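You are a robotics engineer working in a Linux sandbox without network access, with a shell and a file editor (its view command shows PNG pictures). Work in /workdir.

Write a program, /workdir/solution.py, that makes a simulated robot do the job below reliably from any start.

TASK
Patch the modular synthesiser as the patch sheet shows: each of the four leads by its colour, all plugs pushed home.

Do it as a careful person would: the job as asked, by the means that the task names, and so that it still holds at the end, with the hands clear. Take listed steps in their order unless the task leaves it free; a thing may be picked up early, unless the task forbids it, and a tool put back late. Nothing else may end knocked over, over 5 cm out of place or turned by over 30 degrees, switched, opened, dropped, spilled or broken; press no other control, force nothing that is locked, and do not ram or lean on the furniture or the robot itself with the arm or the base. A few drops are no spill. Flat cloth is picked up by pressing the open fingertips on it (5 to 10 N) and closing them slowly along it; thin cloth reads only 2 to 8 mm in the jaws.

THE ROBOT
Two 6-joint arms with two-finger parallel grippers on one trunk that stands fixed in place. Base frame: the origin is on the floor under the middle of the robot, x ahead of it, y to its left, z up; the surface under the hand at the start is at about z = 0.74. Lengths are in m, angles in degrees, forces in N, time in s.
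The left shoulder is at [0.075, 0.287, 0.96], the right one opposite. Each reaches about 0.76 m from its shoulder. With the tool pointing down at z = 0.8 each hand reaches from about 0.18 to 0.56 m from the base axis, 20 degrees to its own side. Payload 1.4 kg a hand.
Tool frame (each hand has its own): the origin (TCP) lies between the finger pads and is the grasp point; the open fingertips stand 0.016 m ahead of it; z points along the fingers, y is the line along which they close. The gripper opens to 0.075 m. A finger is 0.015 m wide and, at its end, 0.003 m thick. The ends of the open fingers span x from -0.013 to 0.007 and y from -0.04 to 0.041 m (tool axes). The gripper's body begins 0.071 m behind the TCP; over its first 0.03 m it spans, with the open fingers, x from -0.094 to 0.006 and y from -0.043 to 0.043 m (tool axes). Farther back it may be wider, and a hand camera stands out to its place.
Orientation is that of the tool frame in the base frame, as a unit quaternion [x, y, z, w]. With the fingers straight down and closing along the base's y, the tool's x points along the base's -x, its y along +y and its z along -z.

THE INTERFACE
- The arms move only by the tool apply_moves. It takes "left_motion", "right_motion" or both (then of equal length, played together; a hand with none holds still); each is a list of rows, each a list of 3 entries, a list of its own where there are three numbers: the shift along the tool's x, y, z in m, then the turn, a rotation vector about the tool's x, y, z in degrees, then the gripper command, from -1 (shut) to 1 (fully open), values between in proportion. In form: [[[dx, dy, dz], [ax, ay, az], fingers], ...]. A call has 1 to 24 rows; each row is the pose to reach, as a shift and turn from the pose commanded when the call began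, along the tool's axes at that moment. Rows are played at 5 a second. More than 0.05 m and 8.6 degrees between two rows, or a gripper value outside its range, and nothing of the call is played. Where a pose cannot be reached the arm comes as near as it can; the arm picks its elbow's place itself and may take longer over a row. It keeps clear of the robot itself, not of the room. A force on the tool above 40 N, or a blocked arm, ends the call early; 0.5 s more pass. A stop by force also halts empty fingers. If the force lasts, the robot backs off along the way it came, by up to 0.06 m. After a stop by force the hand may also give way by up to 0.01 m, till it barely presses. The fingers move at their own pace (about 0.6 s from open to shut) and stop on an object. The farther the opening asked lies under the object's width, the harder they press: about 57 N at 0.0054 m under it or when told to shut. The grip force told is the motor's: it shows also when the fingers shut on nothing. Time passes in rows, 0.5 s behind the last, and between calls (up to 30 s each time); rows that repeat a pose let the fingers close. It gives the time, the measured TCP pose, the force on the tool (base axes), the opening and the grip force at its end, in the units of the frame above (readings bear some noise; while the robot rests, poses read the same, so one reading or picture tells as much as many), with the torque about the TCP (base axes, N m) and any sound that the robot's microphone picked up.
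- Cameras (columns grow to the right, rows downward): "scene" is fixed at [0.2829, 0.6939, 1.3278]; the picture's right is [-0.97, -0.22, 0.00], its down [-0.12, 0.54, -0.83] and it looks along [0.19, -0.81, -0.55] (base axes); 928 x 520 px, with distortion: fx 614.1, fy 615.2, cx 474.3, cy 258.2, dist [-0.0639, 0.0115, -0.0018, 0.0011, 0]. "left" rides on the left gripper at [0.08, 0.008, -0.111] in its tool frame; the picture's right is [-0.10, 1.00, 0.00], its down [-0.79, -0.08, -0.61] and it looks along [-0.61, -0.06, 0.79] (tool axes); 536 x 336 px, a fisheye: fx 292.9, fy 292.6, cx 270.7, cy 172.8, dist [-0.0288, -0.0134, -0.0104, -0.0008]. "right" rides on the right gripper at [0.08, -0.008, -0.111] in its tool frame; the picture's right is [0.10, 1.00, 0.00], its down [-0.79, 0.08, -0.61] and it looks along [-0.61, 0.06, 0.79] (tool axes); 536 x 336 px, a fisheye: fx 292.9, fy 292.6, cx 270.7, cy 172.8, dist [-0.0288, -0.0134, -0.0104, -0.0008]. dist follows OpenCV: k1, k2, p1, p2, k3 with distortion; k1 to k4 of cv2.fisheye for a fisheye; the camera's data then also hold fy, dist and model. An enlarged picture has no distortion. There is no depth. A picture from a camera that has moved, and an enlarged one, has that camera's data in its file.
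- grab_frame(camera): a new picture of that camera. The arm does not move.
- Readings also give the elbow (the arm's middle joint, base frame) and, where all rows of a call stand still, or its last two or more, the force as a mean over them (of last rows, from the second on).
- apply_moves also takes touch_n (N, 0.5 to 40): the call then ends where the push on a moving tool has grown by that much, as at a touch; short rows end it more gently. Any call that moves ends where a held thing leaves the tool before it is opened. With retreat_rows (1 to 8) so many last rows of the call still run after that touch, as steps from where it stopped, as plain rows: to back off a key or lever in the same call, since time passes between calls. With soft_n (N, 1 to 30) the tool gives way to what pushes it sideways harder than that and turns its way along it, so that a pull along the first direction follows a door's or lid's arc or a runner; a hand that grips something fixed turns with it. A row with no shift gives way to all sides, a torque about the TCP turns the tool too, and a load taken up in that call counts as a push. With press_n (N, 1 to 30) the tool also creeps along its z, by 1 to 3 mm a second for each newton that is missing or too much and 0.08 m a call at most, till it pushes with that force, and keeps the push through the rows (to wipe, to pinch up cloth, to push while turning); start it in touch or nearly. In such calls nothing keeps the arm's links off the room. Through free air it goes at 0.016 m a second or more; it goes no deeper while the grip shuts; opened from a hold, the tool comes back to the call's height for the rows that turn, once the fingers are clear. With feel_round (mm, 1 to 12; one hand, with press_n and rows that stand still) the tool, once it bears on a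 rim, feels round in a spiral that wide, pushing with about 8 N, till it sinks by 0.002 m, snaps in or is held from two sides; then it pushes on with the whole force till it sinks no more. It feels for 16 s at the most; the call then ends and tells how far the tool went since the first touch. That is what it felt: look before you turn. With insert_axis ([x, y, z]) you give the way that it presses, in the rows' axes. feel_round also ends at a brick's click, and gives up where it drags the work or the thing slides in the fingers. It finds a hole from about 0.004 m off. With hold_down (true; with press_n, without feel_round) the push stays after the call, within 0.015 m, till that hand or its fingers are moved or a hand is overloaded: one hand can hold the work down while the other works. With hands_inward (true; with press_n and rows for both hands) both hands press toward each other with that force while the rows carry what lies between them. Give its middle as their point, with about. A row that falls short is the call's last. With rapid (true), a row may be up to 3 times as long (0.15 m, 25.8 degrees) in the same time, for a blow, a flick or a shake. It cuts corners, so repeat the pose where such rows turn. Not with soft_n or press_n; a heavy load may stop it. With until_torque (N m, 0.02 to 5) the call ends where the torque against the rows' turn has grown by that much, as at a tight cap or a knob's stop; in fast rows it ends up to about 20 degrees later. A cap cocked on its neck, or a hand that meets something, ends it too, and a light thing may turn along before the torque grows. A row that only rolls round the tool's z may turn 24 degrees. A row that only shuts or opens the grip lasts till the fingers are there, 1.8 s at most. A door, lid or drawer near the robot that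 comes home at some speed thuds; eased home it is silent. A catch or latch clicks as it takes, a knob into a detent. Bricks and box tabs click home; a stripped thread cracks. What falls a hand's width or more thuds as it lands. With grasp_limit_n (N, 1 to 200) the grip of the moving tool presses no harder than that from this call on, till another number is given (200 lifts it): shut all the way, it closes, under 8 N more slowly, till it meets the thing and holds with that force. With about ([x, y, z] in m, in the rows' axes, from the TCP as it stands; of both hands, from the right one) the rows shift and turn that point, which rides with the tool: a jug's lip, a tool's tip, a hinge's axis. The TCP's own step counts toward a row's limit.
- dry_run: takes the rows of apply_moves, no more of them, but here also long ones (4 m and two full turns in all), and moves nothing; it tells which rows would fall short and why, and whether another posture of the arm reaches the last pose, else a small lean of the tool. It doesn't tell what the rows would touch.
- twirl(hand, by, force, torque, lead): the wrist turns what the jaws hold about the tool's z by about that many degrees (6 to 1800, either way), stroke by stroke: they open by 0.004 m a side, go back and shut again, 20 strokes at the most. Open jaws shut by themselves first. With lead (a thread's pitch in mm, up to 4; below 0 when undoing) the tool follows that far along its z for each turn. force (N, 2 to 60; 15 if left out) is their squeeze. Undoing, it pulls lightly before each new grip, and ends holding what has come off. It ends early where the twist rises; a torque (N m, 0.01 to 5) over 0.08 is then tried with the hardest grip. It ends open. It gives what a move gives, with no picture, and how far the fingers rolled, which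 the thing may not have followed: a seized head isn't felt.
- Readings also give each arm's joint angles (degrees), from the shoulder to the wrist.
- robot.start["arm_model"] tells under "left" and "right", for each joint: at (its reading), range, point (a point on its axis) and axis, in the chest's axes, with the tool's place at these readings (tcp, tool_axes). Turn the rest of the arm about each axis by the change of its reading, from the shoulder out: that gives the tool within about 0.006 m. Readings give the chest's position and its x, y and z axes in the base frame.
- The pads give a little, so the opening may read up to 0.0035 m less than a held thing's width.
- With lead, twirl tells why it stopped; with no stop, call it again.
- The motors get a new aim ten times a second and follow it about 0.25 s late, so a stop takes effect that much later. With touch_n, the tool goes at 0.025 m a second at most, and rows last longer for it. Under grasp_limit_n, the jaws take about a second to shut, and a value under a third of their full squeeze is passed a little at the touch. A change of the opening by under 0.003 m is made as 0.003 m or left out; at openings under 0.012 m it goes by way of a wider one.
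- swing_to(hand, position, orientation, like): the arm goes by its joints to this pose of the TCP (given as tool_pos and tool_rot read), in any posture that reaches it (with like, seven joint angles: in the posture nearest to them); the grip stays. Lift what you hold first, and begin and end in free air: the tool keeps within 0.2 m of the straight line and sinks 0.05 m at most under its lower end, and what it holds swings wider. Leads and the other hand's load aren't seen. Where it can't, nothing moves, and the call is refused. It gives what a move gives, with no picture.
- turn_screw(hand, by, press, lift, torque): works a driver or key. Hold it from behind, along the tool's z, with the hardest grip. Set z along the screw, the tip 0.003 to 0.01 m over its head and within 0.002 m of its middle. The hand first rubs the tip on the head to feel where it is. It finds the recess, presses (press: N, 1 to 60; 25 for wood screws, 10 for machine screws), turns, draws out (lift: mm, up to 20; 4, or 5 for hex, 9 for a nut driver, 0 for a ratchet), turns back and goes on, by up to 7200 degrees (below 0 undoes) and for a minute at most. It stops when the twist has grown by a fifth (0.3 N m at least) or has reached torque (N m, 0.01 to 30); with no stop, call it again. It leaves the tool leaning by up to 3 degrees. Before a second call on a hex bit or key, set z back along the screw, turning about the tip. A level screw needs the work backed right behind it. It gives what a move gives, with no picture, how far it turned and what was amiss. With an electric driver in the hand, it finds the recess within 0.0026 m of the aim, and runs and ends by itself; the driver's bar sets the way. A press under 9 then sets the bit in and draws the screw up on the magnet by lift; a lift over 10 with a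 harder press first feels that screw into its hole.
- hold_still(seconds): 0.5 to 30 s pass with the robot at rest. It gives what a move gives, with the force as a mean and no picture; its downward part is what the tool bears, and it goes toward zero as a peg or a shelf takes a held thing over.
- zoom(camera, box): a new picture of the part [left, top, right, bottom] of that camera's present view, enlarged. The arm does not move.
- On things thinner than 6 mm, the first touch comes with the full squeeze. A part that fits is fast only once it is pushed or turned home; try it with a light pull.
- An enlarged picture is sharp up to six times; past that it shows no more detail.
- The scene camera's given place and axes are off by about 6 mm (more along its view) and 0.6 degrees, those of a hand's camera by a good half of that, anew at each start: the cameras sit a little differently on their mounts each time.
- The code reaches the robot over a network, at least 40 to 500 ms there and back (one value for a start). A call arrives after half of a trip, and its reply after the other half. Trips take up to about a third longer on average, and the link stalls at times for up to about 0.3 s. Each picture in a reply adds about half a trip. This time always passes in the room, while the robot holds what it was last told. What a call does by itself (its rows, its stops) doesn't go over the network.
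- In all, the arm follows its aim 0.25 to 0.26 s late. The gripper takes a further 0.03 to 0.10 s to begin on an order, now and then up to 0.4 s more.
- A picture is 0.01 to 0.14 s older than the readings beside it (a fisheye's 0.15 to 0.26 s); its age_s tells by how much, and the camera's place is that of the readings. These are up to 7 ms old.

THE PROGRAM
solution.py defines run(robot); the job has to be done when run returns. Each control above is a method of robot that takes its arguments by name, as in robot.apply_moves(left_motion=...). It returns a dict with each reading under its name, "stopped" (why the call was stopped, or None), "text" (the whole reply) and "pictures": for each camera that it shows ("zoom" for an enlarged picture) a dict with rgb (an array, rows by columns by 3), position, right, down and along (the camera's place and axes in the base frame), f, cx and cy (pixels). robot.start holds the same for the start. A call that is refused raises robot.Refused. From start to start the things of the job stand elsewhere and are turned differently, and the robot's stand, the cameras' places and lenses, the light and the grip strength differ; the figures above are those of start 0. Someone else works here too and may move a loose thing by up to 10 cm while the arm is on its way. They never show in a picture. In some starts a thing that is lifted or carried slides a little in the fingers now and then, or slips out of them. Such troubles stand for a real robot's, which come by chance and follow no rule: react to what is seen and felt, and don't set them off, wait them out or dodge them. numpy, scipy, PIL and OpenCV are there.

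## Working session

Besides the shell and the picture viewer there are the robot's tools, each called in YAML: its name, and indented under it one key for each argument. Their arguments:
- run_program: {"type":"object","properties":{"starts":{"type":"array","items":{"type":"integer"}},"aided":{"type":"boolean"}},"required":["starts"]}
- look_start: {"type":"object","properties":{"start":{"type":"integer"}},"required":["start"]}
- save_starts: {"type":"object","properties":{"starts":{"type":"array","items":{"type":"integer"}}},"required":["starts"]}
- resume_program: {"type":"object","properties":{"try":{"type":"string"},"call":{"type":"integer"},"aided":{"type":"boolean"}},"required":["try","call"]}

Start 0 reads:
time: 0.0
left_tool_pos: [0.2555, 0.0963, 1.0265]
left_tool_rot: [0.0, 1.0, -0.003, -0.001]
left_force: [-0.2, 0.0, 0.3]
left_ft_torque: [-0.03, -0.02, -0.02]
left_width: 0.0751
left_finger_force: 0.1
left_joint angles: [40.2, 10.1, 0.0, 83.0, 86.9, 89.7, 40.3]
left_elbow: [0.1111, 0.257, 1.2198]
right_tool_pos: [0.3087, -0.1283, 0.9809]
right_tool_rot: [-0.001, 1.0, -0.002, 0.002]
right_force: [0.0, -0.3, 0.2]
right_ft_torque: [-0.03, 0.0, -0.02]
right_width: 0.0751
right_finger_force: 0.0
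right_joint angles: [30.6, 14.7, 0.0, 87.7, 77.5, 90.2, 30.5]
right_elbow: [0.1352, -0.256, 1.215]
chest position: [0.0, 0.0, 0.96]
chest axes: [[1.0, -0.0004, 0.0], [0.0004, 1.0, 0.0], [0.0, 0.0, 1.0]]
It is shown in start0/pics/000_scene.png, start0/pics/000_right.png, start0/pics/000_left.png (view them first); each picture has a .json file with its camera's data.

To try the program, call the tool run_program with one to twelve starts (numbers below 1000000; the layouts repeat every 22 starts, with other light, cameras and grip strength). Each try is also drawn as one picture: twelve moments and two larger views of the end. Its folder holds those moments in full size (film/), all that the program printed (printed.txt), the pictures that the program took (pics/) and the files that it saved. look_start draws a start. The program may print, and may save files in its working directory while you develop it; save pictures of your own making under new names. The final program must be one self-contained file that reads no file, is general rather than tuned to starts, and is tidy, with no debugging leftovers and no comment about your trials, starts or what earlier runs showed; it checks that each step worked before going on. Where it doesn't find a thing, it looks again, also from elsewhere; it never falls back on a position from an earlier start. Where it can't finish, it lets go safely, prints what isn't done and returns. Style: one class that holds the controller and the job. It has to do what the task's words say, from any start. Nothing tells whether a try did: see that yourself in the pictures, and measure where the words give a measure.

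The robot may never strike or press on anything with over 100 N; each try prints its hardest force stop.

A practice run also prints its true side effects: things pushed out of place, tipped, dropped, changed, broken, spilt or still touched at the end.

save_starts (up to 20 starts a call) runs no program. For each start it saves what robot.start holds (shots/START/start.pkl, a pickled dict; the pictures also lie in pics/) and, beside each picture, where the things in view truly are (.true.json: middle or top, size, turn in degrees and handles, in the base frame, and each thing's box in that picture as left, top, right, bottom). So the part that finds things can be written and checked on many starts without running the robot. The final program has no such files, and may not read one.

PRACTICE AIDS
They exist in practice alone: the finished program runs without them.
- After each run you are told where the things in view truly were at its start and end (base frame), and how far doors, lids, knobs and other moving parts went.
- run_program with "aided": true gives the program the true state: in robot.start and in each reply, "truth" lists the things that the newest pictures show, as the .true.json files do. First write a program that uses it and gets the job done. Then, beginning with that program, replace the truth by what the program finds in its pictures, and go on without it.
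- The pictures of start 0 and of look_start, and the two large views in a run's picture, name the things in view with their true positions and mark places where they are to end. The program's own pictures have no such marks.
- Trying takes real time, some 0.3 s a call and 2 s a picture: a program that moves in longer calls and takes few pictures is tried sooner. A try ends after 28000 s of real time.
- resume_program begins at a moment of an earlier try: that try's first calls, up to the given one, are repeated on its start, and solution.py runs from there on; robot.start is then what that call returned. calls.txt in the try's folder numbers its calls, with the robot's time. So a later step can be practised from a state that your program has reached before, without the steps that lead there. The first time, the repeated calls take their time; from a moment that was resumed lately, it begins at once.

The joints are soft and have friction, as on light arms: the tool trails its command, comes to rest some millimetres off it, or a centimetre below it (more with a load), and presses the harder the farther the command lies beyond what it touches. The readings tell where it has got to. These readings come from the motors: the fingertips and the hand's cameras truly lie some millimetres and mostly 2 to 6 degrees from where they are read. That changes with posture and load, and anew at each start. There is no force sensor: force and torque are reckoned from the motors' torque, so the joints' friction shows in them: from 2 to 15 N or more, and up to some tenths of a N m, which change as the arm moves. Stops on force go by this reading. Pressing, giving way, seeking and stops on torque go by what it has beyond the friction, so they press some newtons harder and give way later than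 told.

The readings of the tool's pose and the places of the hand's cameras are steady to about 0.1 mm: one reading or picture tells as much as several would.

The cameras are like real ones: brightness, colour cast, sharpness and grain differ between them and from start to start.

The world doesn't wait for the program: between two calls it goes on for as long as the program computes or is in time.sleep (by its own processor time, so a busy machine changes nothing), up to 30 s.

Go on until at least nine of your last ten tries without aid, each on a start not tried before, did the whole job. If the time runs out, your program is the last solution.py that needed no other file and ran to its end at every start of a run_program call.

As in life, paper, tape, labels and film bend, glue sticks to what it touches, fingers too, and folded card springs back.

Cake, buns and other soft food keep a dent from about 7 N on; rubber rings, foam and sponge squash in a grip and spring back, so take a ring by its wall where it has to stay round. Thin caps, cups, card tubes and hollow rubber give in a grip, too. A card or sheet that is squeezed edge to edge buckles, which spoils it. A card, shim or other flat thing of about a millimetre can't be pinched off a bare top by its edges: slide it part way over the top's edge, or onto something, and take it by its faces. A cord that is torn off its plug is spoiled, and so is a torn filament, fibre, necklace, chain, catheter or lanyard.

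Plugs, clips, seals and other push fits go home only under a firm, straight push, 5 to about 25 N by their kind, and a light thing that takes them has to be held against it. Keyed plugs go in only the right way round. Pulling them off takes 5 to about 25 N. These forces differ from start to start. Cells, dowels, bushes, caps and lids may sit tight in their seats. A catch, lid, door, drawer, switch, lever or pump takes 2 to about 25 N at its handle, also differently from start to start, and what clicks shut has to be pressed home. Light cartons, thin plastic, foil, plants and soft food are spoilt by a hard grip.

```bash
cd /workdir; ls -laR . | head -50; cat start0/pics/*.json; nproc; free -g; python3 -c "import cv2, scipy, numpy, PIL; print(cv2.__version__, scipy.__version__, numpy.__version__, PIL.__version__)"
```

```text
.:
total 16
drwxr-xr-x  4 agent agent 4096 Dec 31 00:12 .
drwxr-xr-x 22 root  root  4096 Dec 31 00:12 ..
drwxr-xr-x  2 agent agent 4096 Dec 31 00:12 pics
drwxr-xr-x  3 agent agent 4096 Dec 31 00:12 start0

./pics:
total 8
drwxr-xr-x 2 agent agent 4096 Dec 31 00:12 .
drwxr-xr-x 4 agent agent 4096 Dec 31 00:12 ..

./start0:
total 12
drwxr-xr-x 3 agent agent 4096 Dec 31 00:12 .
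drwxr-xr-x 4 agent agent 4096 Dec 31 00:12 ..
drwxr-xr-x 2 agent agent 4096 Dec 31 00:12 pics

./start0/pics:
total 1200
drwxr-xr-x 2 agent agent   4096 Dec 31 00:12 .
drwxr-xr-x 3 agent agent   4096 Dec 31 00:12 ..
-rw-r--r-- 1 agent agent    278 Jan  1  1970 000_left.json
-rw-r--r-- 1 agent agent 231766 Jan  1  1970 000_left.png
-rw-r--r-- 1 agent agent    276 Jan  1  1970 000_right.json
-rw-r--r-- 1 agent agent 244751 Jan  1  1970 000_right.png
-rw-r--r-- 1 agent agent    278 Jan  1  1970 000_scene.json
-rw-r--r-- 1 agent agent 727375 Jan  1  1970 000_scene.png
{"position": [0.1752, 0.1048, 1.1382], "right": [0.0974, 0.9953, -0.0056], "down": [0.7881, -0.0736, 0.6111], "along": [0.6078, -0.064, -0.7915], "f": 292.9, "cx": 270.7, "cy": 172.8, "fy": 292.6, "dist": [-0.0288, -0.0134, -0.0104, -0.0008], "model": "fisheye", "age_s": 0.206}{"position": [0.228, -0.1345, 1.0917], "right": [-0.0988, 0.9951, -0.0043], "down": [0.785, 0.0806, 0.6143], "along": [0.6117, 0.0573, -0.789], "f": 292.9, "cx": 270.7, "cy": 172.8, "fy": 292.6, "dist": [-0.0288, -0.0134, -0.0104, -0.0008], "model": "fisheye", "age_s": 0.179}{"position": [0.2829, 0.6939, 1.3278], "right": [-0.9745, -0.2243, 0.0], "down": [-0.1235, 0.5365, -0.8348], "along": [0.1872, -0.8135, -0.5506], "f": 614.1, "cx": 474.3, "cy": 258.2, "fy": 615.2, "dist": [-0.0639, 0.0115, -0.0018, 0.0011, 0], "model": "radial", "age_s": 0.095}2
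               total        used        free      shared  buff/cache   available
Mem:               3           0           3           0           0           3
Swap:              0           0           0
4.12.0 1.16.1 2.3.5 12.3.0
```

View /workdir/start0/pics/000_scene.png

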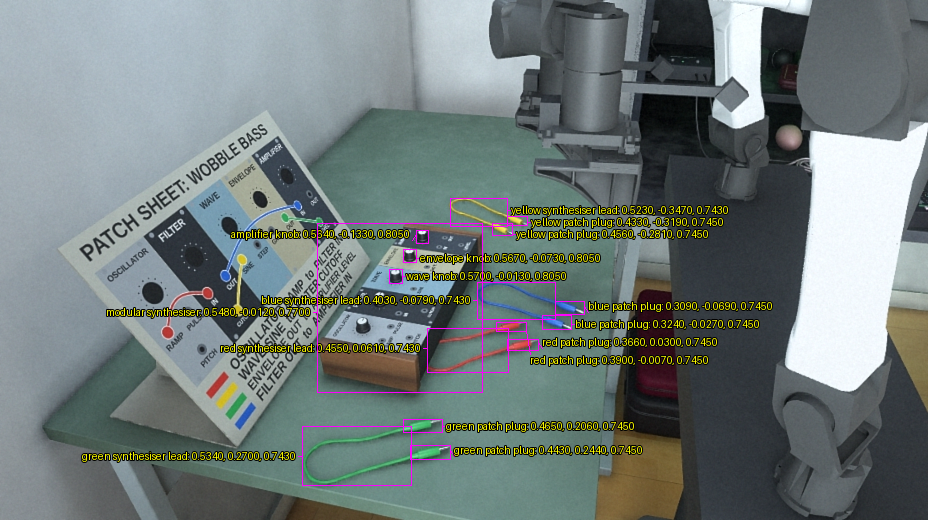

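View /workdir/start0/pics/000_right.png

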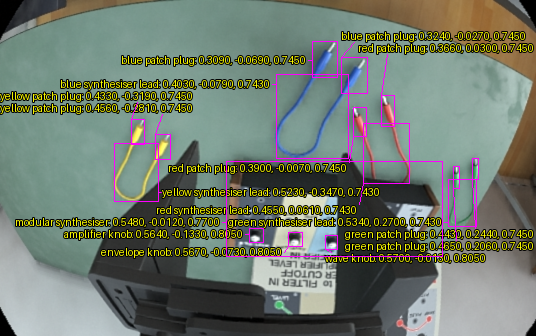

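View /workdir/start0/pics/000_left.png

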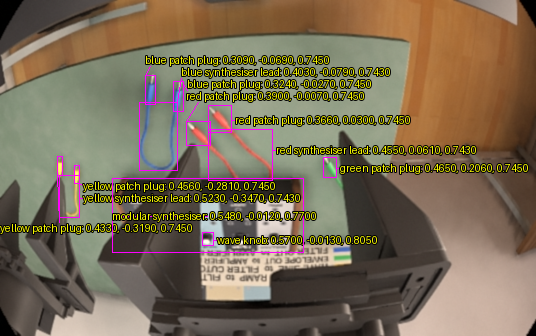

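save_starts:
  starts: [0,1,2,3,4,5,6,7,8,9,10]

```text
shots/0: start.pkl, pics/000_scene.true.json, pics/000_right.true.json, pics/000_left.true.json
shots/1: start.pkl, pics/000_scene.true.json, pics/000_right.true.json, pics/000_left.true.json
shots/2: start.pkl, pics/000_scene.true.json, pics/000_right.true.json, pics/000_left.true.json
shots/3: start.pkl, pics/000_scene.true.json, pics/000_right.true.json, pics/000_left.true.json
shots/4: start.pkl, pics/000_scene.true.json, pics/000_right.true.json, pics/000_left.true.json
shots/5: start.pkl, pics/000_scene.true.json, pics/000_right.true.json, pics/000_left.true.json
shots/6: start.pkl, pics/000_scene.true.json, pics/000_right.true.json, pics/000_left.true.json
shots/7: start.pkl, pics/000_scene.true.json, pics/000_right.true.json, pics/000_left.true.json
shots/8: start.pkl, pics/000_scene.true.json, pics/000_right.true.json, pics/000_left.true.json
shots/9: start.pkl, pics/000_scene.true.json, pics/000_right.true.json, pics/000_left.true.json
shots/10: start.pkl, pics/000_scene.true.json, pics/000_right.true.json, pics/000_left.true.json
```

```bash
cd /workdir; ls -R shots | head -40; ls pics | head
```

```text
shots:
0
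1
10
2
3
4
5
6
7
8
9

shots/0:
pics
start.pkl

shots/0/pics:
000_left.json
000_left.png
000_left.true.json
000_right.json
000_right.png
000_right.true.json
000_scene.json
000_scene.png
000_scene.true.json

shots/1:
pics
start.pkl

shots/1/pics:
000_left.json
000_left.png
000_left.true.json
000_right.json
000_right.png
000_right.true.json
000_scene.json
```

save_starts:
  starts: [11,12,13,14,15,16,17,18,19,20,21,22]

```text
shots/11: start.pkl, pics/000_scene.true.json, pics/000_right.true.json, pics/000_left.true.json
shots/12: start.pkl, pics/000_scene.true.json, pics/000_right.true.json, pics/000_left.true.json
shots/13: start.pkl, pics/000_scene.true.json, pics/000_right.true.json, pics/000_left.true.json
shots/14: start.pkl, pics/000_scene.true.json, pics/000_right.true.json, pics/000_left.true.json
shots/15: start.pkl, pics/000_scene.true.json, pics/000_right.true.json, pics/000_left.true.json
shots/16: start.pkl, pics/000_scene.true.json, pics/000_right.true.json, pics/000_left.true.json
shots/17: start.pkl, pics/000_scene.true.json, pics/000_right.true.json, pics/000_left.true.json
shots/18: start.pkl, pics/000_scene.true.json, pics/000_right.true.json, pics/000_left.true.json
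shots/19: start.pkl, pics/000_scene.true.json, pics/000_right.true.json, pics/000_left.true.json
shots/20: start.pkl, pics/000_scene.true.json, pics/000_right.true.json, pics/000_left.true.json
shots/21: start.pkl, pics/000_scene.true.json, pics/000_right.true.json, pics/000_left.true.json
shots/22: start.pkl, pics/000_scene.true.json, pics/000_right.true.json, pics/000_left.true.json
```

```bash
cd /workdir; cat shots/0/pics/000_scene.true.json; echo; python3 -c "
import pickle
s=pickle.load(open('shots/0/start.pkl','rb'))
for k,v in s.items():
    if k=='pictures':
        for c,p in v.items(): print(c,{a:(b if a!='rgb' else b.shape) for a,b in p.items()})
    else: print(k,v)
"
```

```text
{"time_s": 0.0, "things": [{"name": "red synthesiser lead", "centre": [0.455, 0.061, 0.743], "corners": [[0.41, 0.006, 0.745], [0.505, 0.075, 0.742], [0.481, 0.105, 0.742], [0.386, 0.043, 0.745]], "top_z": 0.745, "box": [427, 328, 508, 372]}, {"name": "red patch plug", "centre": [0.366, 0.03, 0.745], "size": [0.011, 0.011, 0.048], "yaw": -57.0, "tilt": 90, "foot_top_z": [0.74, 0.751], "box": [507, 339, 538, 350]}, {"name": "red patch plug", "centre": [0.39, -0.007, 0.745], "size": [0.011, 0.011, 0.048], "yaw": -58.0, "tilt": 90, "foot_top_z": [0.74, 0.751], "box": [496, 322, 526, 331]}, {"name": "yellow synthesiser lead", "centre": [0.523, -0.347, 0.743], "corners": [[0.56, -0.388, 0.742], [0.577, -0.359, 0.742], [0.476, -0.293, 0.745], [0.454, -0.331, 0.745]], "top_z": 0.745, "box": [450, 198, 507, 226]}, {"name": "yellow patch plug", "centre": [0.456, -0.281, 0.745], "size": [0.011, 0.011, 0.048], "yaw": -121.0, "tilt": 90, "foot_top_z": [0.74, 0.751], "box": [492, 223, 512, 235]}, {"name": "yellow patch plug", "centre": [0.433, -0.319, 0.745], "size": [0.011, 0.011, 0.048], "yaw":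 -121.0, "tilt": 90, "foot_top_z": [0.74, 0.751], "box": [507, 216, 527, 225]}, {"name": "green synthesiser lead", "centre": [0.534, 0.27, 0.743], "corners": [[0.486, 0.218, 0.745], [0.586, 0.277, 0.742], [0.566, 0.31, 0.742], [0.464, 0.256, 0.745]], "top_z": 0.745, "box": [302, 426, 411, 485]}, {"name": "green patch plug", "centre": [0.443, 0.244, 0.745], "size": [0.011, 0.011, 0.048], "yaw": -60.0, "tilt": 90, "foot_top_z": [0.74, 0.751], "box": [410, 445, 450, 459]}, {"name": "green patch plug", "centre": [0.465, 0.206, 0.745], "size": [0.011, 0.011, 0.048], "yaw": -60.0, "tilt": 90, "foot_top_z": [0.74, 0.751], "box": [403, 419, 442, 432]}, {"name": "blue synthesiser lead", "centre": [0.403, -0.079, 0.743], "corners": [[0.441, -0.112, 0.742], [0.454, -0.073, 0.742], [0.347, -0.036, 0.745], [0.332, -0.077, 0.745]], "top_z": 0.745, "box": [477, 282, 555, 319]}, {"name": "blue patch plug", "centre": [0.324, -0.027, 0.745], "size": [0.011, 0.011, 0.048], "yaw": -110.0, "tilt": 90, "foot_top_z": [0.74, 0.751], "box": [542, 315, 571, 329]}, {"name": "blue patch plug", "centre": [0.309, -0.069, 0.745], "size": [0.011, 0.011, 0.048], "yaw": -110.0, "tilt": 90, "foot_top_z": [0.74, 0.751], "box": [555, 301, 584, 314]}, {"name": "amplifier knob", "centre": [0.564, -0.133, 0.805], "handles": [[0.564, -0.133, 0.808]], "moves": "turns", "axis": [0.0, 0.0, -1.0], "pivot": [0.564, -0.133, 0.798], "now": -0.0, "shut_open": [-135.0, 135.0], "box": [416, 230, 428, 243]}, {"name": "envelope knob", "centre": [0.567, -0.073, 0.805], "handles": [[0.567, -0.073, 0.808]], "moves": "turns", "axis": [0.0, 0.0, -1.0], "pivot": [0.567, -0.073, 0.798], "now": -0.0, "shut_open": [-135.0, 135.0], "box": [403, 249, 416, 262]}, {"name": "wave knob", "centre": [0.57, -0.013, 0.805], "handles": [[0.57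, -0.013, 0.808]], "moves": "turns", "axis": [0.0, 0.0, -1.0], "pivot": [0.57, -0.013, 0.798], "now": -0.0, "shut_open": [-135.0, 135.0], "box": [389, 269, 402, 283]}, {"name": "modular synthesiser", "centre": [0.548, -0.012, 0.77], "size": [0.328, 0.138, 0.06], "yaw": -93.0, "tilt": 0, "foot_top_z": [0.74, 0.8], "box": [317, 223, 482, 392]}]}
stopped None
text time: 0.0
left_tool_pos: [0.2555, 0.0963, 1.0265]
left_tool_rot: [0.0, 1.0, -0.003, -0.001]
left_force: [-0.2, 0.0, 0.3]
left_ft_torque: [-0.03, -0.02, -0.02]
left_width: 0.0751
left_finger_force: 0.1
left_joint angles: [40.2, 10.1, 0.0, 83.0, 86.9, 89.7, 40.3]
left_elbow: [0.1111, 0.257, 1.2198]
right_tool_pos: [0.3087, -0.1283, 0.9809]
right_tool_rot: [-0.001, 1.0, -0.002, 0.002]
right_force: [0.0, -0.3, 0.2]
right_ft_torque: [-0.03, 0.0, -0.02]
right_width: 0.0751
right_finger_force: 0.0
right_joint angles: [30.6, 14.7, 0.0, 87.7, 77.5, 90.2, 30.5]
right_elbow: [0.1352, -0.256, 1.215]
chest position: [0.0, 0.0, 0.96]
chest axes: [[1.0, -0.0004, 0.0], [0.0004, 1.0, 0.0], [0.0, 0.0, 1.0]]
time 0.0
left_tool_pos [0.2555, 0.0963, 1.0265]
left_tool_rot [0.0, 1.0, -0.003, -0.001]
left_force [-0.2, 0.0, 0.3]
left_ft_torque [-0.03, -0.02, -0.02]
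left_width 0.0751
left_finger_force 0.1
left_joint angles [40.2, 10.1, 0.0, 83.0, 86.9, 89.7, 40.3]
left_elbow [0.1111, 0.257, 1.2198]
right_tool_pos [0.3087, -0.1283, 0.9809]
right_tool_rot [-0.001, 1.0, -0.002, 0.002]
right_force [0.0, -0.3, 0.2]
right_ft_torque [-0.03, 0.0, -0.02]
right_width 0.0751
right_finger_force 0.0
right_joint angles [30.6, 14.7, 0.0, 87.7, 77.5, 90.2, 30.5]
right_elbow [0.1352, -0.256, 1.215]
chest position [0.0, 0.0, 0.96]
chest axes [[1.0, -0.0004, 0.0], [0.0004, 1.0, 0.0], [0.0, 0.0, 1.0]]
scene {'position': array([0.2829, 0.6939, 1.3278]), 'right': array([-0.9745, -0.2243,  0.    ]), 'down': array([-0.1235,  0.5365, -0.8348]), 'along': array([ 0.1872, -0.8135, -0.5506]), 'f': 614.1, 'cx': 474.3, 'cy': 258.2, 'fy': 615.2, 'dist': array([-0.0639,  0.0115, -0.0018,  0.0011,  0.    ]), 'model': 'radial', 'age_s': 0.095, 'rgb': (520, 928, 3)}
right {'position': array([ 0.228 , -0.1345,  1.0917]), 'right': array([-0.0988,  0.9951, -0.0043]), 'down': array([0.785 , 0.0806, 0.6143]), 'along': array([ 0.6117,  0.0573, -0.789 ]), 'f': 292.9, 'cx': 270.7, 'cy': 172.8, 'fy': 292.6, 'dist': array([-0.0288, -0.0134, -0.0104, -0.0008]), 'model': 'fisheye', 'age_s': 0.179, 'rgb': (336, 536, 3)}
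left {'position': array([0.1752, 0.1048, 1.1382]), 'right': array([ 0.0974,  0.9953, -0.0056]), 'down': array([ 0.7881, -0.0736,  0.6111]), 'along': array([ 0.6078, -0.064 , -0.7915]), 'f': 292.9, 'cx': 270.7, 'cy': 172.8, 'fy': 292.6, 'dist': array([-0.0288, -0.0134, -0.0104, -0.0008]), 'model': 'fisheye', 'age_s': 0.206, 'rgb': (336, 536, 3)}
arm_model {'left': {'at': [40.23, 10.07, 0.0, 82.98, 86.87, 89.73, 40.27], 'range': [[-148.0, 173.0], [-88.0, 118.0], [0.0, 0.0], [2.0, 175.0], [-88.0, 88.0], [2.0, 178.0], [-118.0, 118.0]], 'point': [[0.06, 0.3, -0.0409], [0.0753, 0.2871, 0.0], [0.0753, 0.2871, 0.0], [0.1105, 0.2573, 0.2599], [0.2997, 0.0972, 0.3068], [0.33, 0.0716, 0.2328], [0.2997, 0.097, 0.1975]], 'axis': [[0.0, 0.0, -1.0], [0.6458, 0.7635, 0.0], [0.0, 0.0, 0.0], [0.6458, 0.7635, 0.0], [0.6458, 0.7635, 0.0], [0.7635, -0.6458, 0.0013], [0.002, 0.0044, 1.0]], 'slides': [False, False, False, False, False, False, False], 'tcp': [0.2555, 0.0964, 0.0666], 'tool_axes': [[-1.0, -0.0008, 0.0021], [-0.0008, 1.0, -0.0044], [-0.002, -0.0044, -1.0]]}, 'right': {'at': [30.56, 14.72, 0.0, 87.68, 77.55, 90.24, 30.47], 'range': [[-148.0, 173.0], [-88.0, 118.0], [0.0, 0.0], [2.0, 175.0], [-88.0, 88.0], [2.0, 178.0], [-118.0, 118.0]], 'point': [[0.06, -0.3, -0.0409], [0.0772, -0.2898, 0.0], [0.0772, -0.2898, 0.0], [0.135, -0.2557, 0.2553], [0.3521, -0.1275, 0.2613], [0.3862, -0.1074, 0.1874], [0.3523, -0.1276, 0.152]], 'axis': [[0.0, 0.0, 1.0], [-0.5085, 0.8611, 0.0], [0.0, 0.0, 0.0], [-0.5085, 0.8611, 0.0], [-0.5085, 0.8611, 0.0], [-0.8611, -0.5085, -0.001], [0.003, -0.0031, -1.0]], 'slides': [False, False, False, False, False, False, False], 'tcp': [0.3087, -0.128, 0.0209], 'tool_axes': [[-1.0, -0.0016, -0.003], [-0.0016, 1.0, -0.0031], [0.003, -0.0031, -1.0]]}}
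```

View /workdir/shots/0/pics/000_scene.png

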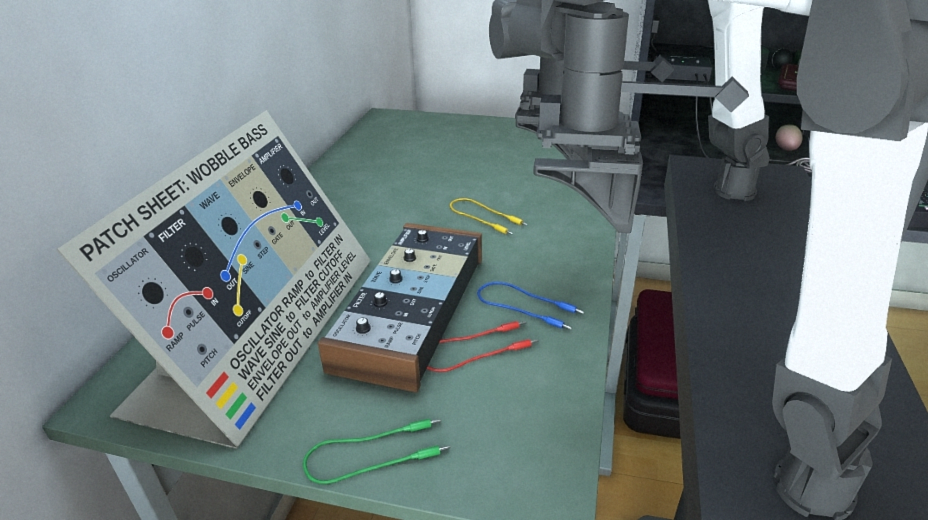

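```bash
cd /workdir; mkdir -p view; python3 -c "
from PIL import Image
for g in range(4):
    im=Image.new('RGB',(928*2,520*3))
    for i in range(6):
        s=g*6+i
        if s>22: break
        im.paste(Image.open(f'shots/{s}/pics/000_scene.png'),((i%2)*928,(i//2)*520))
    im.save(f'view/scenes{g}.png')
"
```

```text
(no output)
```

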